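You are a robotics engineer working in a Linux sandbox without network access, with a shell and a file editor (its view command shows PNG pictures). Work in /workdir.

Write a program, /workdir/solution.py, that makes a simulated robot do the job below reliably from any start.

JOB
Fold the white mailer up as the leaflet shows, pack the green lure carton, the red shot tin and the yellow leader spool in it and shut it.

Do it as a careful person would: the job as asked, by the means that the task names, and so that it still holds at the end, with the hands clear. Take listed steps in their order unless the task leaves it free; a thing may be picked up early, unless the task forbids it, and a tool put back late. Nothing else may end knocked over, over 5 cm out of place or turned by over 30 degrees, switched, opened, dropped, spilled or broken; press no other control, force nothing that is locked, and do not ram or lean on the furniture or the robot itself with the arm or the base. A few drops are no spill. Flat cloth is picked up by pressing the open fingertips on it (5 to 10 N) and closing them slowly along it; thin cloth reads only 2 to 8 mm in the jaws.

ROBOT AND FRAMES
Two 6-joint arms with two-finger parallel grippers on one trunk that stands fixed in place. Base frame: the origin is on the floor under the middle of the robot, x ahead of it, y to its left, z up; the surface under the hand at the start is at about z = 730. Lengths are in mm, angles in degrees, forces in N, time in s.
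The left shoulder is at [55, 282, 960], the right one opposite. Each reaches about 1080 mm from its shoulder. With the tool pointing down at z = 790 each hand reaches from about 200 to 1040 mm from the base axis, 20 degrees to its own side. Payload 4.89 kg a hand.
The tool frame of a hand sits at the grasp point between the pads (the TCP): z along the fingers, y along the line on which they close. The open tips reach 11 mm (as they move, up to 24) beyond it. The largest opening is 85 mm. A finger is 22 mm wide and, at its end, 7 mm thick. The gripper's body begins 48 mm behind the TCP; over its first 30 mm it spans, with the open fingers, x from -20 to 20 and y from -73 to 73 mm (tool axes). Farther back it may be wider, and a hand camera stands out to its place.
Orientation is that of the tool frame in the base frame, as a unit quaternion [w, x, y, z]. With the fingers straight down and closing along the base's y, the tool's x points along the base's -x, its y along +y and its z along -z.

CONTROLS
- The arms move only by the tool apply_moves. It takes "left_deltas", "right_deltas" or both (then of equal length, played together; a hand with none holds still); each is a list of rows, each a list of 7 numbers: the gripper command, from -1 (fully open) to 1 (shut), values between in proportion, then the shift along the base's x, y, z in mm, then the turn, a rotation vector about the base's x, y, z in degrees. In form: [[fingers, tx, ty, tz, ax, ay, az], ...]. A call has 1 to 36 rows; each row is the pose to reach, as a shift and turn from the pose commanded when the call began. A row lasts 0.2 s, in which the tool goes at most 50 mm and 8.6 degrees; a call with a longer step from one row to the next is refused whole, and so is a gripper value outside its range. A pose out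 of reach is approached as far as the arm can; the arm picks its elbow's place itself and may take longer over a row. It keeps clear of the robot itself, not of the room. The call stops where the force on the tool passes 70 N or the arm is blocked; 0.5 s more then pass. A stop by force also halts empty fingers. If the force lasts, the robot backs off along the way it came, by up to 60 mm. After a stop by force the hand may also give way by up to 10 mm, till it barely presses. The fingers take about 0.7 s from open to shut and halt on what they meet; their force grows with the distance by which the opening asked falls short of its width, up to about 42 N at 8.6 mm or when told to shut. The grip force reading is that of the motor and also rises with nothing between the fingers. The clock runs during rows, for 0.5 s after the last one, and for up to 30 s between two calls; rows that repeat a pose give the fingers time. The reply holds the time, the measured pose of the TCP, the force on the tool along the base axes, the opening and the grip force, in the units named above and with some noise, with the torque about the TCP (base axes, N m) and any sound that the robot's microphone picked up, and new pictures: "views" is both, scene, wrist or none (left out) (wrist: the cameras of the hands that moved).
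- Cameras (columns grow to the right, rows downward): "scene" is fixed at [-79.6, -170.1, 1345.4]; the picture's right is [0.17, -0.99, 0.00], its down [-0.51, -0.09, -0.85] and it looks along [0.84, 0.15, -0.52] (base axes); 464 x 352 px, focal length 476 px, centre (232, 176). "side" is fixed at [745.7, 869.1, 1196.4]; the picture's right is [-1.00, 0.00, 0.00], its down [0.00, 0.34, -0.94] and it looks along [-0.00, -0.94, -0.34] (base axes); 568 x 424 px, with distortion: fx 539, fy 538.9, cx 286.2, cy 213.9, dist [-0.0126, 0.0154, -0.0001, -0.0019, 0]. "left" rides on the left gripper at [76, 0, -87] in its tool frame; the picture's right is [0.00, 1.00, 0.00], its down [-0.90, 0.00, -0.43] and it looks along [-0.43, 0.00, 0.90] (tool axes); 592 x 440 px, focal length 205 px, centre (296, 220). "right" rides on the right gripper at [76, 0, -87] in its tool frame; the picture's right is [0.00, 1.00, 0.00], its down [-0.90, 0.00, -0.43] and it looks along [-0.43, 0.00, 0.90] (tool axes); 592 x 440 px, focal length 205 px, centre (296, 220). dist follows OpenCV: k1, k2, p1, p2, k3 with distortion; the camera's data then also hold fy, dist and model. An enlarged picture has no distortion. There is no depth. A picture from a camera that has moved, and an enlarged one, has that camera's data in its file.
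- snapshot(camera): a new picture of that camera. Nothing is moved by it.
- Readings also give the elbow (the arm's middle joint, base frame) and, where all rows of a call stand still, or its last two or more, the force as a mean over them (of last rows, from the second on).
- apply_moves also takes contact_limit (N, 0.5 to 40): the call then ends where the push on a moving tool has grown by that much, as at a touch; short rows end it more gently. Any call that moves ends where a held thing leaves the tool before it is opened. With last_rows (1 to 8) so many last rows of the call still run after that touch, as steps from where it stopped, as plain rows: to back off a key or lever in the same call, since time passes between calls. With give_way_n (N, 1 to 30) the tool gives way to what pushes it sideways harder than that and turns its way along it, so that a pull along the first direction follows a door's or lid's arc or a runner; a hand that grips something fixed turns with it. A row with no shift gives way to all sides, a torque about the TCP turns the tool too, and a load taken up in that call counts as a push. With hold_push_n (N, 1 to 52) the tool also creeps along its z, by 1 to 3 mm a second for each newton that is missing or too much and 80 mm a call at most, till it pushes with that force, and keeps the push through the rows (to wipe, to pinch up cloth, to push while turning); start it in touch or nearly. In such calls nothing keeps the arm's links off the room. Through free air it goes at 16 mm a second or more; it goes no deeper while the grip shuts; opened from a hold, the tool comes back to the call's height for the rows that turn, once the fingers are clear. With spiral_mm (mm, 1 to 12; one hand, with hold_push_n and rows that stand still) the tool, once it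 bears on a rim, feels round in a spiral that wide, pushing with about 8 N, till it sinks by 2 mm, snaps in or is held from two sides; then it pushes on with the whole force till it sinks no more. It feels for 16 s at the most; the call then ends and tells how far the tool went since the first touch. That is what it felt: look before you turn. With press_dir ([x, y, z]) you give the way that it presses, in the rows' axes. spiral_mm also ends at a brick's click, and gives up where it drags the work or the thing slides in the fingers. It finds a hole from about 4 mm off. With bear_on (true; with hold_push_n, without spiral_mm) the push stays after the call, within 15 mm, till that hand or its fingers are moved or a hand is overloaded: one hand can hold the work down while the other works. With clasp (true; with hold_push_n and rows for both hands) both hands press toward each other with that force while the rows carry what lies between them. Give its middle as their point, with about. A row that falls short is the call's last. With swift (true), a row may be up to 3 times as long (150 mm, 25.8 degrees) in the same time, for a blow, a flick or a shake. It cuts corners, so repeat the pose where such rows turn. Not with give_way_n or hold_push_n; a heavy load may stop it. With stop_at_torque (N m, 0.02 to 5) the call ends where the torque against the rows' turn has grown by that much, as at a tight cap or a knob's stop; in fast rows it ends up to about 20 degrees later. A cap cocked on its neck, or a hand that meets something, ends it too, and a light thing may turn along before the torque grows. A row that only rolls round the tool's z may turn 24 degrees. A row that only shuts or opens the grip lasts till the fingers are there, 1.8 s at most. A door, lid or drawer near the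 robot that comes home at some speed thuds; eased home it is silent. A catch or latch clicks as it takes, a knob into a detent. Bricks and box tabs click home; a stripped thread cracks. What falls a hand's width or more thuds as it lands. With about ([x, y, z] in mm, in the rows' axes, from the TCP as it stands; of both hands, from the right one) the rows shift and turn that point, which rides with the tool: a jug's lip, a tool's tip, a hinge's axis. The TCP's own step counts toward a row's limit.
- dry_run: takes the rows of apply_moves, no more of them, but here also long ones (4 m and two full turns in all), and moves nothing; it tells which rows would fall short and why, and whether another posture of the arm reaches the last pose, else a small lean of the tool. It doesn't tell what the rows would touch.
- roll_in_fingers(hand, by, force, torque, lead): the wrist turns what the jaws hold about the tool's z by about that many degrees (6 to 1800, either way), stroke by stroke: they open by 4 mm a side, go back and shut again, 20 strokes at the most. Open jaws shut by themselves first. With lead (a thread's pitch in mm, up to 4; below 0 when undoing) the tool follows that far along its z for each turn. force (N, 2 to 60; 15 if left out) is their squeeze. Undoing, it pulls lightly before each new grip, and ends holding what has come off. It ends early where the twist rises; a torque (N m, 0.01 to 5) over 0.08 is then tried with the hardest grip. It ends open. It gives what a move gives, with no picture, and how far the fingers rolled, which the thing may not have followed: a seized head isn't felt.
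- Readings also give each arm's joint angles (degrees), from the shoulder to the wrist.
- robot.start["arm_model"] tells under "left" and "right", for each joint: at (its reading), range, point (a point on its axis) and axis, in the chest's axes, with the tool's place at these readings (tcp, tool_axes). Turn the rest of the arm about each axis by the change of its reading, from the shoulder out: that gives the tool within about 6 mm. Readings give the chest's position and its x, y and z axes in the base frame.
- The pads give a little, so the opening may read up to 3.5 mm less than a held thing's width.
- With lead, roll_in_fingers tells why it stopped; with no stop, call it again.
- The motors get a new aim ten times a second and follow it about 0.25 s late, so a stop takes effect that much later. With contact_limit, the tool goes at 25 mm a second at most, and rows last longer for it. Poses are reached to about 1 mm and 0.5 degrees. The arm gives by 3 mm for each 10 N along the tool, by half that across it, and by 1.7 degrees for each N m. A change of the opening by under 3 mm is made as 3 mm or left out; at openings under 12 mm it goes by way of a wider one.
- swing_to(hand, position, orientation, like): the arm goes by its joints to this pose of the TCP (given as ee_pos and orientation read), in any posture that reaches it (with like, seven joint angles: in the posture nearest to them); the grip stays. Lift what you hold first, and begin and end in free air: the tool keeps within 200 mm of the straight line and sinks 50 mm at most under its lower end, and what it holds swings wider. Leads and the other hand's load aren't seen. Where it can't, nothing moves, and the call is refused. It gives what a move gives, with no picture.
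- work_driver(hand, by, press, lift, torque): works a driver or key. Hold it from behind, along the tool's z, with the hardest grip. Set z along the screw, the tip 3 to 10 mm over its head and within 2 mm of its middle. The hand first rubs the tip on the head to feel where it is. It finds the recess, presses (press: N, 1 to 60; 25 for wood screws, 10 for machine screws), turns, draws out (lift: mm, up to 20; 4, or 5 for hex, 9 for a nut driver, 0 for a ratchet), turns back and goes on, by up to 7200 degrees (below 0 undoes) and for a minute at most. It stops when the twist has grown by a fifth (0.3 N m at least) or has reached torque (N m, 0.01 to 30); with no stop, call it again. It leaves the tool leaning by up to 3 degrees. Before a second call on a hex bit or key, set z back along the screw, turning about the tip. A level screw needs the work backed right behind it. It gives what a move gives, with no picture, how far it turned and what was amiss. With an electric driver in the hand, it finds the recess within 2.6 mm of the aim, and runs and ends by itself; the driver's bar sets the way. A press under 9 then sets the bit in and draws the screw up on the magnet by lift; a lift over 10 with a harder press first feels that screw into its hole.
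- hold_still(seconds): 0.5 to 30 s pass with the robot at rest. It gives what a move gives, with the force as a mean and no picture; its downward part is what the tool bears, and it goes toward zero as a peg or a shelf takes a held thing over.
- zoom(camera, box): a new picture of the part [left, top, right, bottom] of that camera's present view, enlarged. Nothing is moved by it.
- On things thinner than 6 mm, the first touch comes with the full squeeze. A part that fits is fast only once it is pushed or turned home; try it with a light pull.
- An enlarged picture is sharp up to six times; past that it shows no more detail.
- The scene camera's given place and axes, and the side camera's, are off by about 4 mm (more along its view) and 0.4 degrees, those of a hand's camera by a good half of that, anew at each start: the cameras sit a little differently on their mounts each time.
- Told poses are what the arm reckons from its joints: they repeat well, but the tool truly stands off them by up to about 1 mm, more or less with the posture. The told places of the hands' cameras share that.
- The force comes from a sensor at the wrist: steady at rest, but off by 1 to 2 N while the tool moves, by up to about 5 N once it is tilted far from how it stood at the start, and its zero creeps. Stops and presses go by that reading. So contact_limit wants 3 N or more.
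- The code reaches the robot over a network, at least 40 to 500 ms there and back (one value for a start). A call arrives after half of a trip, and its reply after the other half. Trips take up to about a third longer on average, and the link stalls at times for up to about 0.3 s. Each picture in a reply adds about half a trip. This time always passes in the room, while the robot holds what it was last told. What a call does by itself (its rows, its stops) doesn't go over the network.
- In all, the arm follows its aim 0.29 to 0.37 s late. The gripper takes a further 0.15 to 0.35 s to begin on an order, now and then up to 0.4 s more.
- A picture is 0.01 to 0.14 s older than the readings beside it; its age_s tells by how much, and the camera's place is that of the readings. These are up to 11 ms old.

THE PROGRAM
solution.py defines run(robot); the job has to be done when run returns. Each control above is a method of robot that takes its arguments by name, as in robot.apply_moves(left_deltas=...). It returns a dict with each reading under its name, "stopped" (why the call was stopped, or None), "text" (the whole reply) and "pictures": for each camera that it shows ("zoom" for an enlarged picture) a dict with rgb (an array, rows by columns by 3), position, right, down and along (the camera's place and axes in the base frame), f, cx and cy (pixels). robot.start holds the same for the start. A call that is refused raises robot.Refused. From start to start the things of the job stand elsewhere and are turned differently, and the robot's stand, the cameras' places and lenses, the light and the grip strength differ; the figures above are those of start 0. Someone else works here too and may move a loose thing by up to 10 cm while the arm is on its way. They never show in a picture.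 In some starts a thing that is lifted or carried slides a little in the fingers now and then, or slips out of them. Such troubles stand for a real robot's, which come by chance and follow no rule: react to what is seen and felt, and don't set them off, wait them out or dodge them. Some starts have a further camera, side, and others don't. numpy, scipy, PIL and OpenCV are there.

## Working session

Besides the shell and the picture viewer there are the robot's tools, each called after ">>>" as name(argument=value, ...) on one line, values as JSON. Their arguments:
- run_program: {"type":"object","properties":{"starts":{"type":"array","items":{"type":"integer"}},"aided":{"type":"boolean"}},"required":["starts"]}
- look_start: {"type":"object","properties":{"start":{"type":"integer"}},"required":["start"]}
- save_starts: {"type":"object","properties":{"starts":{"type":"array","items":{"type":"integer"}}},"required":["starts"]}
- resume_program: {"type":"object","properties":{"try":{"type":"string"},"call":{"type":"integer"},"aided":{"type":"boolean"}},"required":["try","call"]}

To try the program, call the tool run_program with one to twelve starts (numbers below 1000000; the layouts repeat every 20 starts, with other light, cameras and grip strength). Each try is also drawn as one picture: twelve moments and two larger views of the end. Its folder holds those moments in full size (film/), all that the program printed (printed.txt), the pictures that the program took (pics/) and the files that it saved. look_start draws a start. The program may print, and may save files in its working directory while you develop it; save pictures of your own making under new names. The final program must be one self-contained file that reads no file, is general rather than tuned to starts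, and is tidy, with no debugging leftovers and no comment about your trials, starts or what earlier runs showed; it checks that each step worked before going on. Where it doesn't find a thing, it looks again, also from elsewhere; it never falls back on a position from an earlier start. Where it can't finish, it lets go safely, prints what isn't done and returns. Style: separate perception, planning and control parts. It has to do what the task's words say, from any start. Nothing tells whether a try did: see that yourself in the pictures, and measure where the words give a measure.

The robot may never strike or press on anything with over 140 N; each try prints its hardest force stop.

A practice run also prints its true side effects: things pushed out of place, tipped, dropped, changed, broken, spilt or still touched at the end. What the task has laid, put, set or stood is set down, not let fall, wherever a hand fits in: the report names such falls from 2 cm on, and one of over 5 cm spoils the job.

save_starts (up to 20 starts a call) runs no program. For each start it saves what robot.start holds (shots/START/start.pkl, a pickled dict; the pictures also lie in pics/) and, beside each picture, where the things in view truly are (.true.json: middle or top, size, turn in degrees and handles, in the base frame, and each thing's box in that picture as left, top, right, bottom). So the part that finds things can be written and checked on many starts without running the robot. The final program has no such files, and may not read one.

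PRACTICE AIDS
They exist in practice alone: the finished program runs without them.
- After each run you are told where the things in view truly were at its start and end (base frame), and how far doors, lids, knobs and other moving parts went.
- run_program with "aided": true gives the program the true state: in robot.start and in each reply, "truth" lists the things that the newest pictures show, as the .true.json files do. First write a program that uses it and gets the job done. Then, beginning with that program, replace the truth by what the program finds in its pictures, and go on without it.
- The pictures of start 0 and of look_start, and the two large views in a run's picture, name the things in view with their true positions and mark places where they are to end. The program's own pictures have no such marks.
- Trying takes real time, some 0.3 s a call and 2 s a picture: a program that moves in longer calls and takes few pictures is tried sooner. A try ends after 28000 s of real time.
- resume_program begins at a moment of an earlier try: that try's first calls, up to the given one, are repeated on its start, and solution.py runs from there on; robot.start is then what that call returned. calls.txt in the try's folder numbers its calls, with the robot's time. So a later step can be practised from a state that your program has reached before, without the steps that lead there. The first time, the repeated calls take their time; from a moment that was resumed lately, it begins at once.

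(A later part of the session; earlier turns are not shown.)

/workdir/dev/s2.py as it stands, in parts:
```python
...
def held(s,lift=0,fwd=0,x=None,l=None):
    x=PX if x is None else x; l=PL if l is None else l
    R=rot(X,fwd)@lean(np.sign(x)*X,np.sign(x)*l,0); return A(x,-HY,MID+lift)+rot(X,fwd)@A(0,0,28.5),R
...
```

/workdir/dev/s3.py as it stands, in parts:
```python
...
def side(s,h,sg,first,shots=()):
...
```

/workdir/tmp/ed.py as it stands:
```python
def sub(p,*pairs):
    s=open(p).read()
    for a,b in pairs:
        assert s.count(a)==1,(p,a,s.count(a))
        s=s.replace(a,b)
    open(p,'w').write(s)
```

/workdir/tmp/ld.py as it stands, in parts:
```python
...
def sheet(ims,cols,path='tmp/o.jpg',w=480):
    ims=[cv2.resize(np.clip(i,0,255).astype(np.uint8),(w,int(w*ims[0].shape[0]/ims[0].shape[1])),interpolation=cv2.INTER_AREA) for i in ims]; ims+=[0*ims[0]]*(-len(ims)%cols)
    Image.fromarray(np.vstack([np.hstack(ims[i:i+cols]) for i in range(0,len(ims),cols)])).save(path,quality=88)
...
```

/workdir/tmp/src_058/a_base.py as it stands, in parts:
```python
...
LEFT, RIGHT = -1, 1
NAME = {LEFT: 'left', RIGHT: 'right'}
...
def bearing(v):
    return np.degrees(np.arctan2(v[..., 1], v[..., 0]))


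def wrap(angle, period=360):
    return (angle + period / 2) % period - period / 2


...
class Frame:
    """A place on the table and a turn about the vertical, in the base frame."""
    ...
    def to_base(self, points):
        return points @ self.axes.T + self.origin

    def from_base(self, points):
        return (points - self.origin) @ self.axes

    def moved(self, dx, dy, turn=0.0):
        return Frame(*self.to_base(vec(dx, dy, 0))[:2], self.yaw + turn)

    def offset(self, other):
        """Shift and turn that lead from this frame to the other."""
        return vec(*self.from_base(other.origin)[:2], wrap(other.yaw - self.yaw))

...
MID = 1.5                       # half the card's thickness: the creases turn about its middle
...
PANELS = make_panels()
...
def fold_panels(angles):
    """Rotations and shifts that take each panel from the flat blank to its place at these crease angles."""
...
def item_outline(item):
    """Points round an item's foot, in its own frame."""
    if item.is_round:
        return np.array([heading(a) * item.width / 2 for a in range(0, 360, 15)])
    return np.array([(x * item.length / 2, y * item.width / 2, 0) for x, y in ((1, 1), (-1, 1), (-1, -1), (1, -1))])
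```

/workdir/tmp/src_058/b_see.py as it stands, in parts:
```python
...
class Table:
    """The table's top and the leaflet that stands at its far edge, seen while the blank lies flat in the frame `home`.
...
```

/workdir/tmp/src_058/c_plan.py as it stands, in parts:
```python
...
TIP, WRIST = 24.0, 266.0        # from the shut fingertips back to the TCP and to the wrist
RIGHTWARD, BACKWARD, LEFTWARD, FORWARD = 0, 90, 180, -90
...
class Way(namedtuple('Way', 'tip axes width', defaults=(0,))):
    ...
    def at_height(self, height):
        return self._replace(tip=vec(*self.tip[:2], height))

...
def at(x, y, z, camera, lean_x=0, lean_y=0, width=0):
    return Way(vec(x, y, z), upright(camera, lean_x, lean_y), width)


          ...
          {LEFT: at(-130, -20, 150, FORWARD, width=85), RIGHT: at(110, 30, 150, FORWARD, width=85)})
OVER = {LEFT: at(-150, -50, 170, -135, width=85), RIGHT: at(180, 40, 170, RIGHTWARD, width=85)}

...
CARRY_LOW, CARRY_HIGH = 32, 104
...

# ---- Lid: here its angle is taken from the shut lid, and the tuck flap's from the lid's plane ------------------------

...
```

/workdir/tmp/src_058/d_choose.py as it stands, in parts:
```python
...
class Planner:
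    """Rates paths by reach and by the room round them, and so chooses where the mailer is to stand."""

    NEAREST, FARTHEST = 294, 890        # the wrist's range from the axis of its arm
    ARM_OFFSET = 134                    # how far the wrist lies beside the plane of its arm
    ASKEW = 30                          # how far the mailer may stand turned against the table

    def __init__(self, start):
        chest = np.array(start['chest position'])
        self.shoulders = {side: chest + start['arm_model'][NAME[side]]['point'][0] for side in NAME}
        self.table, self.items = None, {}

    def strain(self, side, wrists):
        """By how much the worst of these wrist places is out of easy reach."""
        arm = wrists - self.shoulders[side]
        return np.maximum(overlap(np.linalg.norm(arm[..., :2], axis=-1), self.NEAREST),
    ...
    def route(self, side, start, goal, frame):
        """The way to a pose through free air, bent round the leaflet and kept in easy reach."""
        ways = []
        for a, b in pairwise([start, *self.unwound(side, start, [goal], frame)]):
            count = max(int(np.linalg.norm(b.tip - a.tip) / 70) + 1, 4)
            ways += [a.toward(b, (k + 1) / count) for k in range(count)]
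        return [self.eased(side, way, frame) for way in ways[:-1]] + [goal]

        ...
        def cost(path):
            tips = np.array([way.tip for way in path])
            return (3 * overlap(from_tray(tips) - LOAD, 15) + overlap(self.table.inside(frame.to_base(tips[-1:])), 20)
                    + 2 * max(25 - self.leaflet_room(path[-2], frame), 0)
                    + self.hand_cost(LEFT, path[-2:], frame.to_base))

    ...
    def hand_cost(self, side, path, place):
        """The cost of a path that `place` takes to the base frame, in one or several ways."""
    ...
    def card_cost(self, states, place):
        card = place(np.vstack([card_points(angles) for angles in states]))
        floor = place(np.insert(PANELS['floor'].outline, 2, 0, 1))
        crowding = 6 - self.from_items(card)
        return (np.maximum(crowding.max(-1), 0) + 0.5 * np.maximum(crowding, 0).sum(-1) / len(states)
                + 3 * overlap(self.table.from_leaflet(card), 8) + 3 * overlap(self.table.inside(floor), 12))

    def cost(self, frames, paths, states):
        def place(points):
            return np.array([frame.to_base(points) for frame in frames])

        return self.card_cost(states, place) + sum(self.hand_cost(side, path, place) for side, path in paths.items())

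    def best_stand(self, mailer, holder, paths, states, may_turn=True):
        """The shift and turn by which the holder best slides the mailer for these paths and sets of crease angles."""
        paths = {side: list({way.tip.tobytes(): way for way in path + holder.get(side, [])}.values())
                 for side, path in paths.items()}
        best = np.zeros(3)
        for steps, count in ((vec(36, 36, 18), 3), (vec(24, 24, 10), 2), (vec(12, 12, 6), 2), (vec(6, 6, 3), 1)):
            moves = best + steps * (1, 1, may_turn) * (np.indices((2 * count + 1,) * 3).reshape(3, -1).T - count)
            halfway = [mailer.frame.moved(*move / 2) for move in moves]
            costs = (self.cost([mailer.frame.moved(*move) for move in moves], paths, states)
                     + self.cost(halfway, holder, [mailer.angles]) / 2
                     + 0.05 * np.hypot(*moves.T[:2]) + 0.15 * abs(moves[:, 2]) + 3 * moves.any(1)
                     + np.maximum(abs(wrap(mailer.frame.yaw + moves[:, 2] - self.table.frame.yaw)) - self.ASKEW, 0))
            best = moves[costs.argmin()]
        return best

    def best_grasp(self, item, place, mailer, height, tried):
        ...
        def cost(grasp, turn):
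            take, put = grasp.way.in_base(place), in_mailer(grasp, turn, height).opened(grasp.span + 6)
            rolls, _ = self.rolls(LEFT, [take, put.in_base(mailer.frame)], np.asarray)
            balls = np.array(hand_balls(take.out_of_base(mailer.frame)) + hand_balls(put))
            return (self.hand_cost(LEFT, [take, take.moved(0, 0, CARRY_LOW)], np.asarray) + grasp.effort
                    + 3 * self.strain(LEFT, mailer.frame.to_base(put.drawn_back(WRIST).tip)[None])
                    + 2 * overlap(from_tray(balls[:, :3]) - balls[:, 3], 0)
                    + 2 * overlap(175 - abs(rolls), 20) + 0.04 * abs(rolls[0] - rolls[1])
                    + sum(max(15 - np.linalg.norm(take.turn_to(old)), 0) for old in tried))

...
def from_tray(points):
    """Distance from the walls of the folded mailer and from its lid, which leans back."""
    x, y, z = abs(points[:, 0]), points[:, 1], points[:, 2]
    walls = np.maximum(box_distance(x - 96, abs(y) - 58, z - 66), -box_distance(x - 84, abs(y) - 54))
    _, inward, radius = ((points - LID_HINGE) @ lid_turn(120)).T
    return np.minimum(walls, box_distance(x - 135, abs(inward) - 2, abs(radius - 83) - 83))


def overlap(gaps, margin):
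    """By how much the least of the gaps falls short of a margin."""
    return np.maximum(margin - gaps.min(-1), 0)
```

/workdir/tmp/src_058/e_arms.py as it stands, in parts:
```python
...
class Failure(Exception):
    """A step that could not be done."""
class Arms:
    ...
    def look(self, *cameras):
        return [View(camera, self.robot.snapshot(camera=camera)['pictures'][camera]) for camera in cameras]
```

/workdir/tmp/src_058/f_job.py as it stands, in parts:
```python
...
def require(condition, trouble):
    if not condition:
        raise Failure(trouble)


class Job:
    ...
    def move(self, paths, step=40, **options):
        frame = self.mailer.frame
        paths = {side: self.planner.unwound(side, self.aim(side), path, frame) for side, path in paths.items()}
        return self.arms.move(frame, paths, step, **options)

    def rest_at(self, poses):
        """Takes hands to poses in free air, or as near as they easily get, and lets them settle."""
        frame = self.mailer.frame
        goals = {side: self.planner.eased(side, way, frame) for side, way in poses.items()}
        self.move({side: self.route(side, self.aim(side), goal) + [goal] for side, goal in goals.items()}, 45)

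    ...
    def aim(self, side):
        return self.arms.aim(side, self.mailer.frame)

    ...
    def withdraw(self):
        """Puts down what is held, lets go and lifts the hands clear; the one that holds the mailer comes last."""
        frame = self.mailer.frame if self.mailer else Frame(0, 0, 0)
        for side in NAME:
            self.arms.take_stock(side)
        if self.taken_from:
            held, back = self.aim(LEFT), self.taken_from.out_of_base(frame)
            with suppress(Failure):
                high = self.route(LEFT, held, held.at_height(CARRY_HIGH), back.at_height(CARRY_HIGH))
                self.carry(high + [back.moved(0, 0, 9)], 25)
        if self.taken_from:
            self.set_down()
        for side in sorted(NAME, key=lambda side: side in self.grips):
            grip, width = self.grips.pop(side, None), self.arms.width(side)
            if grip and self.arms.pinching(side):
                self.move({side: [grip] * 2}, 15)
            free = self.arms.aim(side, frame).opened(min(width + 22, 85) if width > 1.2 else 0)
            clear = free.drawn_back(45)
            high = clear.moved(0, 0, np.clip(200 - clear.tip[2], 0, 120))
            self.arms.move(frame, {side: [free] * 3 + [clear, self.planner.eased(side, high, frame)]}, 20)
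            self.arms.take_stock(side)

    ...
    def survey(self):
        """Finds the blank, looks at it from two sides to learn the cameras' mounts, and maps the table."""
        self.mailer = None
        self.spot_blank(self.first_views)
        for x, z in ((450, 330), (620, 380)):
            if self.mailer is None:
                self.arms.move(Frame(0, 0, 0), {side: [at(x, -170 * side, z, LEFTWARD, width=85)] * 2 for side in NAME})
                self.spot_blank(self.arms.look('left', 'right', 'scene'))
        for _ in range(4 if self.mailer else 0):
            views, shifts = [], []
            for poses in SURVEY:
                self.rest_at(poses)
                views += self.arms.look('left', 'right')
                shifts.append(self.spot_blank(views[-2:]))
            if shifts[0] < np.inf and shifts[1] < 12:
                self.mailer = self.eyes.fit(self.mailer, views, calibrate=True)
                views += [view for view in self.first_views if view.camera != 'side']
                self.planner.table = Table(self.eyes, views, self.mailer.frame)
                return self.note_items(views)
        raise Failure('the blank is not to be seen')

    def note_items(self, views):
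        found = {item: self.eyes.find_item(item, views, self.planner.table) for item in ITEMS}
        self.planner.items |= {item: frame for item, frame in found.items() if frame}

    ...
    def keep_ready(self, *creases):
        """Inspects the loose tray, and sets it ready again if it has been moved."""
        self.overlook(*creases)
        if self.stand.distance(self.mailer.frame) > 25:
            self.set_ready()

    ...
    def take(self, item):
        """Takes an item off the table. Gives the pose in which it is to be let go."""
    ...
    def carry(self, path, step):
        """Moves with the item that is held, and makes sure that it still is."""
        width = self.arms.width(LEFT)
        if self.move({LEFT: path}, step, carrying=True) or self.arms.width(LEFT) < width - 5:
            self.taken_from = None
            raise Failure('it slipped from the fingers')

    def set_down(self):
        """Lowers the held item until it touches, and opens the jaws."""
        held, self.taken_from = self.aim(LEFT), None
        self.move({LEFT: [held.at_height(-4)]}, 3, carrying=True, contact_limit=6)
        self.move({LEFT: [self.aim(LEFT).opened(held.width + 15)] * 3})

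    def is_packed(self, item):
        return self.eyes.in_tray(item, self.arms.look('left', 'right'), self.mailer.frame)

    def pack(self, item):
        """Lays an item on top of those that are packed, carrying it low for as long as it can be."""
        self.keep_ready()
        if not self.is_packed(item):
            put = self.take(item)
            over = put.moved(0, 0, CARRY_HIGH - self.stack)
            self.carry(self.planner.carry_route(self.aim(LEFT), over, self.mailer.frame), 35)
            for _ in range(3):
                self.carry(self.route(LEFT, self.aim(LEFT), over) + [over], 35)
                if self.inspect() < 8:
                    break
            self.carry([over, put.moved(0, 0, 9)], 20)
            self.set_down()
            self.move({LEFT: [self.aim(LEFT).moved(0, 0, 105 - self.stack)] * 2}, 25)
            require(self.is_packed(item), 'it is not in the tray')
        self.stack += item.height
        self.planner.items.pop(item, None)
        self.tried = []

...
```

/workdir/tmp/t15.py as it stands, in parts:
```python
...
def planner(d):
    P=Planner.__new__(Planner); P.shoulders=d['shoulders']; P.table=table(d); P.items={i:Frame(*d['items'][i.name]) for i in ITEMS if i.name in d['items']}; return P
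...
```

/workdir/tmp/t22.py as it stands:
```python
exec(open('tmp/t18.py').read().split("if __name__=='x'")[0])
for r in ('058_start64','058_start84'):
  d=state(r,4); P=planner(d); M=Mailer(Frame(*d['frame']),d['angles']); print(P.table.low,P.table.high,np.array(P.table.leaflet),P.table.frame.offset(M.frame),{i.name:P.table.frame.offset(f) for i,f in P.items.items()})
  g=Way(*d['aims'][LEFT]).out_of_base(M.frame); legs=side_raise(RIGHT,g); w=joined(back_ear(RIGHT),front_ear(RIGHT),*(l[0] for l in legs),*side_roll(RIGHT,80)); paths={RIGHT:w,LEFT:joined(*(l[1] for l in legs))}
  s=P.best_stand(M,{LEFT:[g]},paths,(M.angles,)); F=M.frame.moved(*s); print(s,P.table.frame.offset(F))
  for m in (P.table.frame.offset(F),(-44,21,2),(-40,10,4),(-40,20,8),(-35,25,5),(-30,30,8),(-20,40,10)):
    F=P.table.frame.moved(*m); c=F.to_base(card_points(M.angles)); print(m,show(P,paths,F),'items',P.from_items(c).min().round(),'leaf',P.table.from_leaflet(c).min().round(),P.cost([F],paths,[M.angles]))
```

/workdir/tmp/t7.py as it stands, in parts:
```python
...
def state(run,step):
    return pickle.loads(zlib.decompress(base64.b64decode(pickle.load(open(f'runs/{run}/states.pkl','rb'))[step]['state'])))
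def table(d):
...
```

```bash
cd /workdir; python3 - <<'E'
exec(open('tmp/ed.py').read())
sub('src/d_choose.py',
('''        return self.card_cost(states, place) + sum(self.hand_cost(side, path, place) for side, path in paths.items())
''','''        return self.card_cost(states, place) + sum(self.hand_cost(side, path, place) for side, path in paths.items())

    def skew(self, frame):
        """The cost of a mailer that stands far askew on the table, or so that one arm comes from the other's side."""
        crossing = [side * wrap(self.DIVIDE - bearing(frame.from_base(self.shoulders[side]))) for side in NAME]
        return max(abs(wrap(frame.yaw - self.table.frame.yaw)) - self.ASKEW, 0) + 3 * max(*crossing, 0)
'''),
('''    ASKEW = 30                          # how far the mailer may stand turned against the table
''','''    ASKEW = 30                          # how far the mailer may stand turned against the table
    DIVIDE = -73                        # the bearing from the mailer that should lie between the two shoulders
'''),
('''            halfway = [mailer.frame.moved(*move / 2) for move in moves]
            costs = (self.cost([mailer.frame.moved(*move) for move in moves], paths, states)
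                     + self.cost(halfway, holder, [mailer.angles]) / 2
                     + 0.05 * np.hypot(*moves.T[:2]) + 0.15 * abs(moves[:, 2]) + 3 * moves.any(1)
                     + np.maximum(abs(wrap(mailer.frame.yaw + moves[:, 2] - self.table.frame.yaw)) - self.ASKEW, 0))
''','''            *passed, ends = ([mailer.frame.moved(*move * share) for move in moves] for share in (0.25, 0.5, 0.75, 1))
            costs = (self.cost(ends, paths, states) + [self.skew(frame) for frame in ends]
                     + np.max([self.cost(frames, holder, [mailer.angles]) for frames in passed], 0) / 2
                     + 0.05 * np.hypot(*moves.T[:2]) + 0.15 * abs(moves[:, 2]) + 3 * moves.any(1))
'''))
E
OMP_NUM_THREADS=1 python3 tmp/t22.py | grep -v '^(' ; sed -i 's/Pool(4)/Pool(2)/' tmp/t19.py; time OMP_NUM_THREADS=1 python3 tmp/t19.py
```

```text
[-595.3 -184.2] [232.4 284.9] [-593.9 -173.9   84.2] [ 18.9 -85.   -3.5] {'green lure carton': array([-265.7,  -84.3,  -50.4]), 'red shot tin': array([-425. ,   -7.7,  165.6]), 'yellow leader spool': array([-471.1, -126.6,  135.6])}
[-72. 114.   4.] [-46.   33.2   0.5]
[-46.   33.2   0.5] r strain1 | l  items 21.0 leaf -8.0 [52.1]
[-596.5 -187.4] [231.5 284.8] [-593.8 -173.8   84.3] [ 25.5 -89.6  -3.3] {'green lure carton': array([-266.8,  -84.6,  -50.5]), 'red shot tin': array([-429.4,   -4.9,  165.5]), 'yellow leader spool': array([-474.3, -132.8,  135.5])}
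[-78. 114.   4.] [-45.9  28.6   0.7]
[-45.9  28.6   0.7] r strain3 | l  items 19.0 leaf -5.0 [47.6]
049_start0  [ 0  0 -14] [ -6  1 -14] [ -3 -12 -12] [ 3 -13 -8] t0.4
054_start21  [ -4 -30 -7] [ -4 -30 -7] [ -4 -30 -7] [ -4 -36 -10] t0.5
050_start22  [ 10 -14 -9] [ 5 -7 1] [ 5 -7 1] [-24 -43 -2] t0.4
049_start3  [ 0 0 -7] [-24  3  1] [-24  3  1] [-24 -9 -9] t0.5
058_start84  [ 25 -91 -3] [-90 -1 -3] [ 8 -85 -24] [-65 -85 -20] t0.5
  right [-120.   84.    0.] -> [-90.  -1.  -3.] card54 r  | l  t0.5
056_start85  [ -1 -12 -4] [ -1 -12 -4] [ -1 -12  5] [126 -20  2] t0.5
  ready [126. -18.  -3.] -> [126. -20.   2.] card0 r behind18 | l  t0.5
054_start46  [ 14 -52 -12] [ 2 -49 -12] [ 49 -59 -12] [ 49 -59 -12] t0.4
050_start27  [ 3 -78 -9] [ -9 -76 -9] [ 32 -83 -9] [ 30 -95 -7] t0.4
050_start28  [ 0 -66 -5] [ -6 -65 -5] [ -6 -65 -5] [ -7 -83 -5] t0.5
050_start29  [ 1 -6 -6] [-22  8 -6] [-22  8 -6] [-23  2 -13] t0.5
050_start30  [ 31 -56 -12] [-19 -2 -8] [ 64 -14 -8] [ 0 -78 -8] t0.5
054_start51  [ 0  0 -20] [ 0  0 -18] [ 32 -17 -0] [ 8 -53 -0] t0.5
057_start72  [-5 -7 -5] [-65 -2  9] [-65 -2  9] [-66  4 -13] t0.5
057_start93  [ 0  0 -11] [ 0  0 -11] [-1 -6 -9] [ 3 -19 -9] t0.5
054_start54  [ 0 -48 -5] [ 0 -48 -5] [ 0 -48 -5] [ 5 -66 -5] t0.5
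056_start75  [-12 -50 -1] [-12 -50 -1] [-12 -50 -1] [-13 -62 -1] t0.5
054_start56  [ 25 -17 -18] [-32 39  0] [64 9 0] [-50 -39 -8] t0.5
054_start57  [ -5 -12 -3] [-17  0  3] [-17  0  3] [-22 -6 -10] t0.5
049_start18  [ 58 35 -14] [131 55 -35] [124 118 -30] [138 192 21] [137 95 -46] t0.5
  drag [48. 48.  0.] -> [ 58.  35. -14.] card0 l  | r  t0.4
  ready [-36. -90. -67.] -> [137.  95. -46.] card0 r behind6 | l behind23 roll1 t0.5
054_start59  [ 2 -72 -2] [-22 -72 -2] [-22 -72 -2] [-22 -84 -3] t0.5
050_start38  [ 54 42 -14] [113 59 -35] [111 119 -29] [133 59 -41] [139 93 -46] t0.5
  drag [42. 54.  0.] -> [ 54.  42. -14.] card0 l  | r  t0.4
  ready [-18.  30.  -5.] -> [139.  93. -46.] card1 r behind4 | l behind20 roll1 t0.5
058_start78  [ 32 54 -14] [135 48 -34] [130 116 -29] [135 188 22] [136 91 -46] t0.5
  drag [18. 60.  0.] -> [ 32.  54. -14.] card0 l  | r  t0.4
  ready [-36. -90. -68.] -> [136.  91. -46.] card0 r  | l behind15 roll1 t0.5
057_start98  [ 58 35 -14] [119 58 -35] [108 116 -29] [124 46 -44] [140 89 -47] t0.5
  drag [48. 48.  0.] -> [ 58.  35. -14.] card0 l  | r  t0.4
  ready [-18.  42.  -3.] -> [140.  89. -47.] card4 r  | l behind18 roll1 t0.5
058_start158  [ 58 35 -14] [120 56 -35] [123 113 -29] [136 50 -41] [138 80 -48] t0.4
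  drag [48. 48.  0.] -> [ 58.  35. -14.] card0 l  | r  t0.4
  ready [-18.  24.  -7.] -> [138.  80. -48.] card0 r  | l behind16 roll3 t0.4
real	0m25.229s
user	0m42.473s
sys	0m5.812s
```

```bash
cd /workdir; cat > tmp/t23.py <<'E'
exec(open('tmp/t18.py').read().split("if __name__=='x'")[0])
def draw(P,states,F,path='tmp/o.png',old=None):
    S=1.0; im=np.full((620,960,3),60,np.uint8); T=P.table
    def px(p): q=T.frame.from_base(p)[...,:2]; return np.int32(np.stack([q[...,0]+640,350-q[...,1]],-1))
    def loc(x,y): return (int(x+640),int(350-y))
    cv2.rectangle(im,loc(*T.low),loc(*T.high),(150,100,50),-1)
    l,r,f=T.leaflet; cv2.rectangle(im,loc(l,f),loc(r,f+130),(200,200,255),1)
    for it,fr in P.items.items(): cv2.fillPoly(im,[px(fr.to_base(item_outline(it)))],dict(green=(0,160,0),red=(255,0,0),yellow=(255,255,0))[it.colour])
    for FF,col in ((old,(120,120,120)),(F,(255,255,255))):
      if FF is None: continue
      for a in states:
        for p,t,s in zip(PANELS.values(),*fold_panels(a)):
            cv2.polylines(im,[px(FF.to_base(np.insert(p.outline,2,MID,1)@t.T+s))],True,col,1)
    for s in NAME: cv2.circle(im,tuple(px(P.shoulders[s]).tolist()),8,(0,255,255),-1)
    return im
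if __name__=='x':
  ims=[]
  for r,st in (('058_start84',1),('058_start84',4)):
    d=state(r,st); P=planner(d); ang=state(r,4)['angles']; print(ang,{i.name:P.table.frame.offset(f) for i,f in P.items.items()},{s:P.table.frame.from_base(v) for s,v in P.shoulders.items()})
    for m in ((-90,-1,-3),(-46,29,1)): ims.append(draw(P,[ang],P.table.frame.moved(*m),old=Frame(*d['frame'])))
  sheet(ims,2,w=800)
E
OMP_NUM_THREADS=1 python3 tmp/t23.py
```

```text
{'front': 90, 'back': np.float64(86.39205771837418), 'lid': np.float64(-38.87041654117276), 'left back ear': -35, 'right back ear': -35} {'green lure carton': array([-266.8,  -84.6,  -50.5]), 'red shot tin': array([-429.4,   -4.9,  165.5]), 'yellow leader spool': array([-474.3, -132.8,  135.5])} {-1: array([-123.8, -739.8,  230. ]), 1: array([ 464.6, -140.3,  230. ])}
{'front': 90, 'back': np.float64(86.39205771837418), 'lid': np.float64(-38.87041654117276), 'left back ear': -35, 'right back ear': -35} {'green lure carton': array([-266.8,  -84.6,  -50.5]), 'red shot tin': array([-429.4,   -4.9,  165.5]), 'yellow leader spool': array([-474.3, -132.8,  135.5])} {-1: array([-123.8, -739.8,  230. ]), 1: array([ 464.6, -140.3,  230. ])}
```

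View /workdir/tmp/o.jpg

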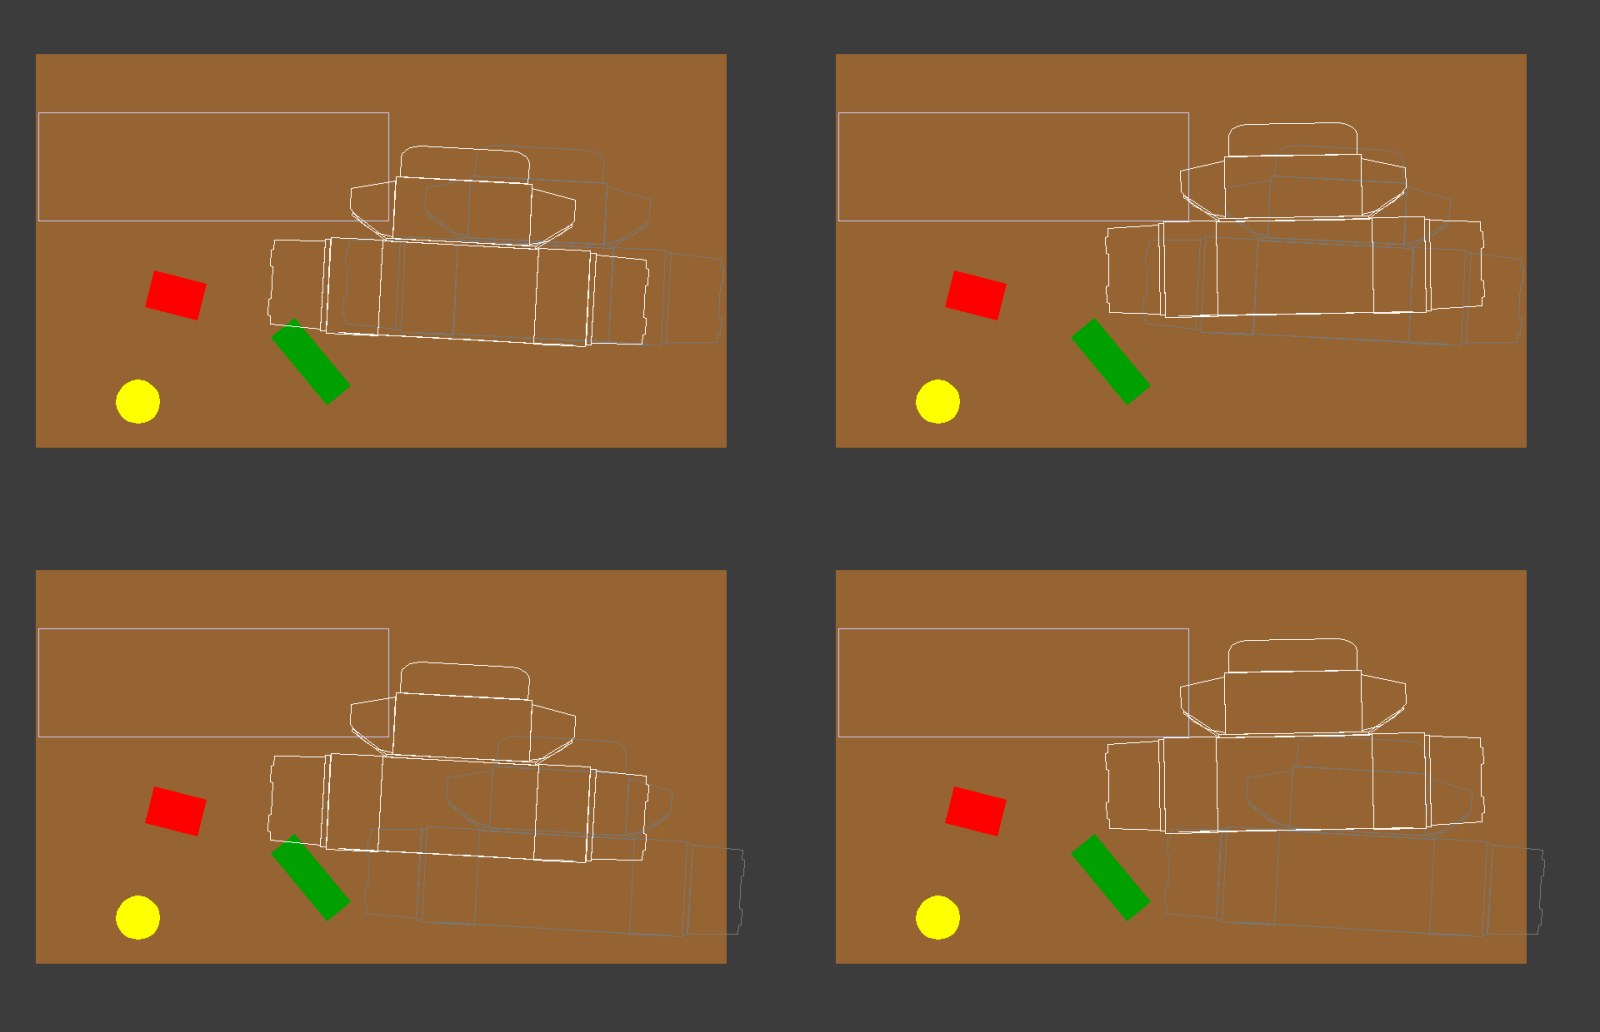

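```bash
cd /workdir; python3 - <<'E'
exec(open('tmp/ed.py').read())
sub('src/c_plan.py',
('''OVER = {LEFT:''','''LOOKOUTS = (at(-250, -80, 200, FORWARD, width=85), at(-320, -110, 190, FORWARD, width=85))
OVER = {LEFT:'''))
sub('src/f_job.py',
('''                views += [view for view in self.first_views if view.camera != 'side']
                self.planner.table = Table(self.eyes, views, self.mailer.frame)
                return self.note_items(views)
        raise Failure('the blank is not to be seen')
''','''                return self.map_table(views + [view for view in self.first_views if view.camera != 'side'])
        raise Failure('the blank is not to be seen')

    def map_table(self, views):
        for pose in LOOKOUTS:
            self.rest_at({LEFT: pose})
            views = views + self.arms.look('left')
        self.planner.table = Table(self.eyes, views, self.mailer.frame)
        self.note_items(views)
'''),
('''            with suppress(Failure):
                high = self.route(LEFT, held, held.at_height(CARRY_HIGH), back.at_height(CARRY_HIGH))
                self.carry(high + [back.moved(0, 0, 9)], 25)
''','''            height = max(held.tip[2], CARRY_HIGH)
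            with suppress(Failure):
                high = self.route(LEFT, held, held.at_height(height), back.at_height(height))
                self.carry(high + [back.moved(0, 0, 9)], 25)
'''),
('''        held, self.taken_from = self.aim(LEFT), None
        self.move({LEFT: [held.at_height(-4)]}, 3, carrying=True, contact_limit=6)
''','''        held = self.aim(LEFT)
        self.move({LEFT: [held.at_height(-4)]}, 3, carrying=True, contact_limit=6)
        self.taken_from = None
'''),
('''        self.keep_ready()
        if not self.is_packed(item):
            put = self.take(item)
            over = put.moved(0, 0, CARRY_HIGH - self.stack)
''','''        require(not self.taken_from, 'the hand is not free')
        self.keep_ready()
        if not self.is_packed(item):
            put = self.take(item)
            over = put.moved(0, 0, CARRY_HIGH - self.stack)
            if lean_right(put) > 10:
                self.rest_at({RIGHT: OVER[RIGHT].moved(lean_right(put), 0, 0)})
'''))
sub('src/c_plan.py',
('''# ---- Lid: here''','''def lean_right(way):
    """How far the wrist stands out to the right of the fingertips."""
    return max(-WRIST * way.axes[0, 2], 0)


# ---- Lid: here'''))
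sub('src/d_choose.py',
('''                    + 2 * overlap(from_tray(balls[:, :3]) - balls[:, 3], 0)
''','''                    + 2 * overlap(from_tray(balls[:, :3]) - balls[:, 3], 0) + 0.3 * lean_right(put)
'''))
E
./mk.sh dev TRIES=4
```

```text
(no output)
```

>>> run_program(starts=[64,84,158,78], aided=true)

```text
start 64: the program ran to its end; ended at 370 s after 201 calls; force stops 0; side effects: none; picture: runs/059_start64/film.png
truly, at the start (base frame, mm): white mailer middle [490.0, -194.0, 731.0], turned -138.0 degrees; green lure carton middle [621.0, 53.0, 738.0], turned -7.0 degrees; white mailer inside top [493.0, -197.0, 733.0], turned -138.0 degrees; red shot tin middle [790.0, 111.0, 738.0], turned -151.0 degrees; yellow leader spool middle [735.0, 223.0, 738.0], turned 47.0 degrees; white mailer lid middle [606.0, -324.0, 731.0], turned to -0.0 degrees (shut 90.0, open 0.0); white mailer back wall middle [549.0, -259.0, 731.0], turned to -0.0 degrees (shut 90.0, open 0.0); white mailer right lid wing middle [528.0, -394.0, 731.0], turned to 0.0 degrees (shut 90.0, open 0.0); white mailer right back ear middle [462.0, -335.0, 731.0], turned to 0.0 degrees (shut 90.0, open 0.0); white mailer tuck flap middle [661.0, -386.0, 731.0], turned to 0.0 degrees (shut 90.0, open 0.0); white mailer left lid wing middle [685.0, -254.0, 731.0], turned to 0.0 degrees (shut 90.0, open 0.0); white mailer left back ear middle [633.0, -182.0, 731.0], turned to 0.0 degrees (shut 90.0, open 0.0); white mailer right outer wall middle [397.0, -277.0, 731.0], turned to -0.0 degrees (shut 90.0, open 0.0); white mailer left front ear middle [518.0, -52.0, 731.0], turned to -0.0 degrees (shut 90.0, open 0.0); white mailer right wall top middle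 [371.0, -300.0, 731.0], turned to 0.0 degrees (shut 90.0, open 0.0); white mailer left outer wall middle [583.0, -111.0, 731.0], turned to -0.0 degrees (shut 90.0, open 0.0)
truly, at the end (base frame, mm): white mailer middle [476.0, -74.0, 731.0], turned -141.0 degrees; green lure carton middle [477.0, -72.0, 741.0], turned 39.0 degrees; white mailer inside top [478.0, -77.0, 733.0], turned -141.0 degrees; red shot tin middle [477.0, -73.0, 758.0], turned -142.0 degrees; yellow leader spool middle [477.0, -74.0, 774.0], turned 85.0 degrees; white mailer left wall top middle [546.0, -17.0, 794.0], turned to 93.2 degrees (shut 90.0, open 0.0); white mailer right wall top middle [406.0, -131.0, 794.0], turned to 91.1 degrees (shut 90.0, open 0.0); white mailer left front ear middle [526.0, 8.0, 762.0], turned to 89.5 degrees (shut 90.0, open 0.0); white mailer left lid wing middle [539.0, -24.0, 769.0], turned to 94.2 degrees (shut 90.0, open 0.0); white mailer left outer wall middle [548.0, -15.0, 763.0], turned to 89.6 degrees (shut 90.0, open 0.0); white mailer left inner wall middle [543.0, -19.0, 763.0], turned to 86.1 degrees (shut 90.0, open 0.0); white mailer right back ear middle [426.0, -155.0, 761.0], turned to 89.5 degrees (shut 90.0, open 0.0); white mailer right outer wall middle [403.0, -133.0, 763.0], turned to 89.6 degrees (shut 90.0, open 0.0); white mailer right lid wing middle [414.0, -125.0, 769.0], turned to 94.0 degrees (shut 90.0, open 0.0); white mailer left back ear middle [565.0, -41.0, 761.0], turned to 89.5 degrees (shut 90.0, open 0.0); white mailer right inner wall middle [409.0, -128.0, 763.0], turned to 88.2 degrees (shut 90.0, open 0.0)
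truly, parts that move: white mailer lid turns from 90 (shut) to 0 (open) degrees: -0 at the start, -77.3 to 91.2 on the way, 91.2 at the end; white mailer back wall turns from 90 (shut) to 0 (open) degrees: -0 at the start, -0.1 to 162.1 on the way, 91.1 at the end; white mailer right lid wing turns from 90 (shut) to 0 (open) degrees: 0 at the start, 0 to 94.3 on the way, 94 at the end; white mailer right back ear turns from 90 (shut) to 0 (open) degrees: 0 at the start, -74.8 to 91.7 on the way, 89.5 at the end; white mailer tuck flap turns from 90 (shut) to 0 (open) degrees: 0 at the start, -0.5 to 113.7 on the way, 88.4 at the end; white mailer left lid wing turns from 90 (shut) to 0 (open) degrees: 0 at the start, 0 to 94.6 on the way, 94.2 at the end; white mailer left back ear turns from 90 (shut) to 0 (open) degrees: 0 at the start, -74.8 to 93 on the way, 89.5 at the end; white mailer right outer wall turns from 90 (shut) to 0 (open) degrees: -0 at the start, -0 to 90.4 on the way, 89.6 at the end
0@0 1@10 2@21 3@30 4@45 5@54 6@63 7@72 8@81 9@90 10@101 11@122 12@143 13@164 14@178 15@187 16@193
END 201 369.9

start 84: the program ran to its end; ended at 456 s after 206 calls; force stops 0; side effects: none; picture: runs/059_start84/film.png
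truly, at the start (base frame, mm): white mailer middle [490.0, -194.0, 731.0], turned -138.0 degrees; green lure carton middle [621.0, 53.0, 738.0], turned -7.0 degrees; white mailer inside top [493.0, -197.0, 733.0], turned -138.0 degrees; red shot tin middle [790.0, 111.0, 738.0], turned -151.0 degrees; yellow leader spool middle [735.0, 223.0, 738.0], turned 47.0 degrees; white mailer lid middle [606.0, -324.0, 731.0], turned to -0.0 degrees (shut 90.0, open 0.0); white mailer left lid wing middle [685.0, -254.0, 731.0], turned to 0.0 degrees (shut 90.0, open 0.0); white mailer back wall middle [549.0, -259.0, 731.0], turned to -0.0 degrees (shut 90.0, open 0.0); white mailer left back ear middle [633.0, -182.0, 731.0], turned to 0.0 degrees (shut 90.0, open 0.0); white mailer tuck flap middle [661.0, -386.0, 731.0], turned to 0.0 degrees (shut 90.0, open 0.0); white mailer right lid wing middle [528.0, -394.0, 731.0], turned to 0.0 degrees (shut 90.0, open 0.0); white mailer left outer wall middle [583.0, -111.0, 731.0], turned to -0.0 degrees (shut 90.0, open 0.0); white mailer right back ear middle [462.0, -335.0, 731.0], turned to 0.0 degrees (shut 90.0, open 0.0); white mailer left wall top middle [609.0, -87.0, 731.0], turned to 0.0 degrees (shut 90.0, open 0.0); white mailer left front ear middle [518.0, -52.0, 731.0], turned to -0.0 degrees (shut 90.0, open 0.0); white mailer left inner wall middle [635.0, -65.0, 731.0], turned to 0.0 degrees (shut 90.0, open 0.0)
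truly, at the end (base frame, mm): white mailer middle [464.0, -67.0, 731.0], turned -135.0 degrees; green lure carton middle [464.0, -67.0, 741.0], turned 44.0 degrees; white mailer inside top [467.0, -70.0, 733.0], turned -135.0 degrees; red shot tin middle [465.0, -67.0, 758.0], turned -135.0 degrees; yellow leader spool middle [466.0, -68.0, 774.0], turned 91.0 degrees; white mailer left wall top middle [528.0, -4.0, 794.0], turned to 93.1 degrees (shut 90.0, open 0.0); white mailer right wall top middle [400.0, -131.0, 794.0], turned to 90.6 degrees (shut 90.0, open 0.0); white mailer left front ear middle [506.0, 19.0, 762.0], turned to 89.5 degrees (shut 90.0, open 0.0); white mailer left lid wing middle [522.0, -11.0, 770.0], turned to 94.1 degrees (shut 90.0, open 0.0); white mailer left outer wall middle [531.0, -2.0, 763.0], turned to 89.6 degrees (shut 90.0, open 0.0); white mailer left inner wall middle [525.0, -7.0, 763.0], turned to 86.2 degrees (shut 90.0, open 0.0); white mailer right outer wall middle [397.0, -133.0, 763.0], turned to 89.6 degrees (shut 90.0, open 0.0); white mailer right lid wing middle [407.0, -124.0, 770.0], turned to 94.0 degrees (shut 90.0, open 0.0); white mailer left back ear middle [550.0, -26.0, 761.0], turned to 89.5 degrees (shut 90.0, open 0.0); white mailer right inner wall middle [403.0, -128.0, 763.0], turned to 88.7 degrees (shut 90.0, open 0.0); white mailer right front ear middle [378.0, -108.0, 762.0], turned to 89.5 degrees (shut 90.0, open 0.0)
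truly, parts that move: white mailer lid turns from 90 (shut) to 0 (open) degrees: -0 at the start, -77.3 to 90.5 on the way, 90.5 at the end; white mailer left lid wing turns from 90 (shut) to 0 (open) degrees: 0 at the start, 0 to 94.4 on the way, 94.1 at the end; white mailer back wall turns from 90 (shut) to 0 (open) degrees: -0 at the start, -0 to 162.1 on the way, 91.2 at the end; white mailer left back ear turns from 90 (shut) to 0 (open) degrees: 0 at the start, -75 to 93 on the way, 89.5 at the end; white mailer tuck flap turns from 90 (shut) to 0 (open) degrees: 0 at the start, 0 to 114.2 on the way, 89.1 at the end; white mailer right lid wing turns from 90 (shut) to 0 (open) degrees: 0 at the start, 0 to 94.2 on the way, 94 at the end; white mailer left outer wall turns from 90 (shut) to 0 (open) degrees: -0 at the start, -1.5 to 90.4 on the way, 89.6 at the end; white mailer right back ear turns from 90 (shut) to 0 (open) degrees: 0 at the start, -75 to 92.1 on the way, 89.5 at the end
0@0 1@10 2@21 3@30 4@45 5@54 6@68 7@77 8@86 9@95 10@106 11@127 12@148 13@169 14@183 15@192 16@198
END 206 454.6

start 158: the program ran to its end; ended at 478 s after 246 calls; force stops 0; side effects: none; picture: runs/059_start158/film.png
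truly, at the start (base frame, mm): white mailer middle [362.0, 234.0, 731.0], turned -104.0 degrees; green lure carton middle [320.0, 570.0, 738.0], turned 169.0 degrees; white mailer inside top [366.0, 233.0, 733.0], turned -104.0 degrees; red shot tin middle [433.0, 619.0, 738.0], turned -45.0 degrees; yellow leader spool middle [316.0, 650.0, 738.0], turned 95.0 degrees; white mailer right lid wing middle [507.0, 90.0, 731.0], turned to 0.0 degrees (shut 90.0, open 0.0); white mailer tuck flap middle [612.0, 173.0, 731.0], turned to -0.0 degrees (shut 90.0, open 0.0); white mailer right back ear middle [419.0, 102.0, 731.0], turned to 0.0 degrees (shut 90.0, open 0.0); white mailer lid middle [532.0, 193.0, 731.0], turned to -0.0 degrees (shut 90.0, open 0.0); white mailer back wall middle [448.0, 213.0, 731.0], turned to -0.0 degrees (shut 90.0, open 0.0); white mailer right wall top middle [324.0, 79.0, 731.0], turned to 0.0 degrees (shut 90.0, open 0.0); white mailer right outer wall middle [332.0, 113.0, 731.0], turned to -0.0 degrees (shut 90.0, open 0.0); white mailer right inner wall middle [316.0, 46.0, 731.0], turned to 0.0 degrees (shut 90.0, open 0.0); white mailer left lid wing middle [557.0, 295.0, 731.0], turned to 0.0 degrees (shut 90.0, open 0.0); arbor press ram middle [560.0, 1150.0, 1047.0], slid to 55.6 (shut 0.0, open 56.0); white mailer left back ear middle [474.0, 325.0, 731.0], turned to 0.0 degrees (shut 90.0, open 0.0)
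truly, at the end (base frame, mm): white mailer middle [450.0, 100.0, 731.0], turned -136.0 degrees; green lure carton middle [448.0, 99.0, 741.0], turned 44.0 degrees; white mailer inside top [453.0, 97.0, 733.0], turned -136.0 degrees; red shot tin middle [450.0, 99.0, 758.0], turned -136.0 degrees; yellow leader spool middle [452.0, 100.0, 774.0], turned -38.0 degrees; white mailer left wall top middle [515.0, 162.0, 794.0], turned to 91.1 degrees (shut 90.0, open 0.0); white mailer right wall top middle [385.0, 37.0, 794.0], turned to 91.2 degrees (shut 90.0, open 0.0); white mailer left front ear middle [493.0, 185.0, 762.0], turned to 89.5 degrees (shut 90.0, open 0.0); white mailer left lid wing middle [509.0, 155.0, 770.0], turned to 94.1 degrees (shut 90.0, open 0.0); white mailer left outer wall middle [518.0, 164.0, 763.0], turned to 89.6 degrees (shut 90.0, open 0.0); white mailer left inner wall middle [513.0, 159.0, 763.0], turned to 88.3 degrees (shut 90.0, open 0.0); white mailer right back ear middle [407.0, 15.0, 761.0], turned to 89.5 degrees (shut 90.0, open 0.0); white mailer right outer wall middle [383.0, 35.0, 763.0], turned to 89.6 degrees (shut 90.0, open 0.0); white mailer right lid wing middle [393.0, 44.0, 770.0], turned to 94.1 degrees (shut 90.0, open 0.0); white mailer right inner wall middle [388.0, 40.0, 763.0], turned to 88.2 degrees (shut 90.0, open 0.0); white mailer left back ear middle [537.0, 140.0, 761.0], turned to 89.5 degrees (shut 90.0, open 0.0)
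truly, parts that move: white mailer right lid wing turns from 90 (shut) to 0 (open) degrees: 0 at the start, 0 to 94.5 on the way, 94.1 at the end; white mailer tuck flap turns from 90 (shut) to 0 (open) degrees: -0 at the start, -0 to 115.4 on the way, 89.2 at the end; white mailer right back ear turns from 90 (shut) to 0 (open) degrees: 0 at the start, -75.2 to 92.8 on the way, 89.5 at the end; white mailer lid turns from 90 (shut) to 0 (open) degrees: -0 at the start, -77.5 to 90.5 on the way, 90.5 at the end; white mailer back wall turns from 90 (shut) to 0 (open) degrees: -0 at the start, -0.1 to 162.3 on the way, 91.1 at the end; white mailer right wall top turns from 90 (shut) to 0 (open) degrees: 0 at the start, 0 to 98 on the way, 91.2 at the end; white mailer right outer wall turns from 90 (shut) to 0 (open) degrees: -0 at the start, -0 to 90.4 on the way, 89.6 at the end; white mailer right inner wall turns from 90 (shut) to 0 (open) degrees: 0 at the start, 0 to 109.5 on the way, 88.2 at the end
   look72 reckon[-0.7 -0.8  0.5] | vision[-0.5  0.3  0.5] ba84(85) li-32(-38) a0.83
   !160 stopped in row 7 (left hand): the held thing left the tool; the commanded pose is now the measured one
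FAILED packing the red shot tin 160 Failure('it slipped from the fingers') ['<lambda>:1285', 'pack:1656', 'carry:1635']
   now [-1.2  0.6 -0.1] RBE90 li-38 ba89 RT92 RO90 RI88 RFE90 fr90 [35.7, 85.0]
   look223 reckon[-1.2  5.2  0.9] | vision[-1.2  5.2  0.9] LW96(94) li-1(-1) a0.71
0@0 1@10 2@44 3@53 4@69 5@78 6@88 7@97 8@106 9@116 10@127 11@148 12@188 13@209 14@223 15@232 16@238
END 246 476.9

start 78: the program ran to its end; ended at 538 s after 227 calls; force stops 0; side effects: none; picture: runs/059_start78/film.png
truly, at the start (base frame, mm): white mailer middle [362.0, 234.0, 731.0], turned -104.0 degrees; green lure carton middle [320.0, 570.0, 738.0], turned 169.0 degrees; white mailer inside top [366.0, 233.0, 733.0], turned -104.0 degrees; red shot tin middle [433.0, 619.0, 738.0], turned -45.0 degrees; yellow leader spool middle [316.0, 650.0, 738.0], turned 95.0 degrees; white mailer right lid wing middle [507.0, 90.0, 731.0], turned to 0.0 degrees (shut 90.0, open 0.0); white mailer right back ear middle [419.0, 102.0, 731.0], turned to 0.0 degrees (shut 90.0, open 0.0); white mailer left inner wall middle [409.0, 423.0, 731.0], turned to 0.0 degrees (shut 90.0, open 0.0); white mailer right wall top middle [324.0, 79.0, 731.0], turned to 0.0 degrees (shut 90.0, open 0.0); white mailer left wall top middle [400.0, 390.0, 731.0], turned to 0.0 degrees (shut 90.0, open 0.0); white mailer right inner wall middle [316.0, 46.0, 731.0], turned to 0.0 degrees (shut 90.0, open 0.0); white mailer right outer wall middle [332.0, 113.0, 731.0], turned to -0.0 degrees (shut 90.0, open 0.0); white mailer lid middle [532.0, 193.0, 731.0], turned to -0.0 degrees (shut 90.0, open 0.0); white mailer left front ear middle [306.0, 367.0, 731.0], turned to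 -0.0 degrees (shut 90.0, open 0.0); white mailer left outer wall middle [392.0, 356.0, 731.0], turned to -0.0 degrees (shut 90.0, open 0.0); white mailer back wall middle [448.0, 213.0, 731.0], turned to -0.0 degrees (shut 90.0, open 0.0)
truly, at the end (base frame, mm): white mailer middle [449.0, 97.0, 731.0], turned -137.0 degrees; green lure carton middle [448.0, 97.0, 741.0], turned 43.0 degrees; white mailer inside top [452.0, 94.0, 733.0], turned -137.0 degrees; red shot tin middle [450.0, 99.0, 758.0], turned -137.0 degrees; yellow leader spool middle [450.0, 98.0, 774.0], turned -41.0 degrees; white mailer left wall top middle [516.0, 158.0, 794.0], turned to 92.5 degrees (shut 90.0, open 0.0); white mailer right wall top middle [383.0, 36.0, 794.0], turned to 91.4 degrees (shut 90.0, open 0.0); white mailer left front ear middle [494.0, 182.0, 762.0], turned to 89.5 degrees (shut 90.0, open 0.0); white mailer left lid wing middle [509.0, 151.0, 769.0], turned to 94.2 degrees (shut 90.0, open 0.0); white mailer left outer wall middle [518.0, 161.0, 763.0], turned to 89.6 degrees (shut 90.0, open 0.0); white mailer left inner wall middle [513.0, 156.0, 763.0], turned to 86.8 degrees (shut 90.0, open 0.0); white mailer right back ear middle [404.0, 14.0, 761.0], turned to 89.5 degrees (shut 90.0, open 0.0); white mailer right outer wall middle [381.0, 34.0, 763.0], turned to 89.6 degrees (shut 90.0, open 0.0); white mailer right lid wing middle [391.0, 42.0, 769.0], turned to 94.0 degrees (shut 90.0, open 0.0); white mailer right inner wall middle [386.0, 39.0, 763.0], turned to 87.9 degrees (shut 90.0, open 0.0); white mailer left back ear middle [537.0, 136.0, 761.0], turned to 89.5 degrees (shut 90.0, open 0.0)
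truly, parts that move: white mailer right lid wing turns from 90 (shut) to 0 (open) degrees: 0 at the start, 0 to 94.4 on the way, 94 at the end; white mailer right back ear turns from 90 (shut) to 0 (open) degrees: 0 at the start, -76.3 to 91.7 on the way, 89.5 at the end; white mailer left inner wall turns from 90 (shut) to 0 (open) degrees: 0 at the start, 0 to 100.7 on the way, 86.8 at the end; white mailer right wall top turns from 90 (shut) to 0 (open) degrees: 0 at the start, 0 to 98.6 on the way, 91.4 at the end; white mailer left wall top turns from 90 (shut) to 0 (open) degrees: 0 at the start, 0 to 99.2 on the way, 92.5 at the end; white mailer right inner wall turns from 90 (shut) to 0 (open) degrees: 0 at the start, 0 to 100.7 on the way, 87.9 at the end; white mailer right outer wall turns from 90 (shut) to 0 (open) degrees: -0 at the start, -0 to 90.4 on the way, 89.6 at the end; white mailer lid turns from 90 (shut) to 0 (open) degrees: -0 at the start, -77.8 to 91 on the way, 91 at the end
0@0 1@10 2@44 3@53 4@69 5@78 6@89 7@98 8@107 9@116 10@127 11@148 12@169 13@190 14@204 15@213 16@219
END 227 536.3
```

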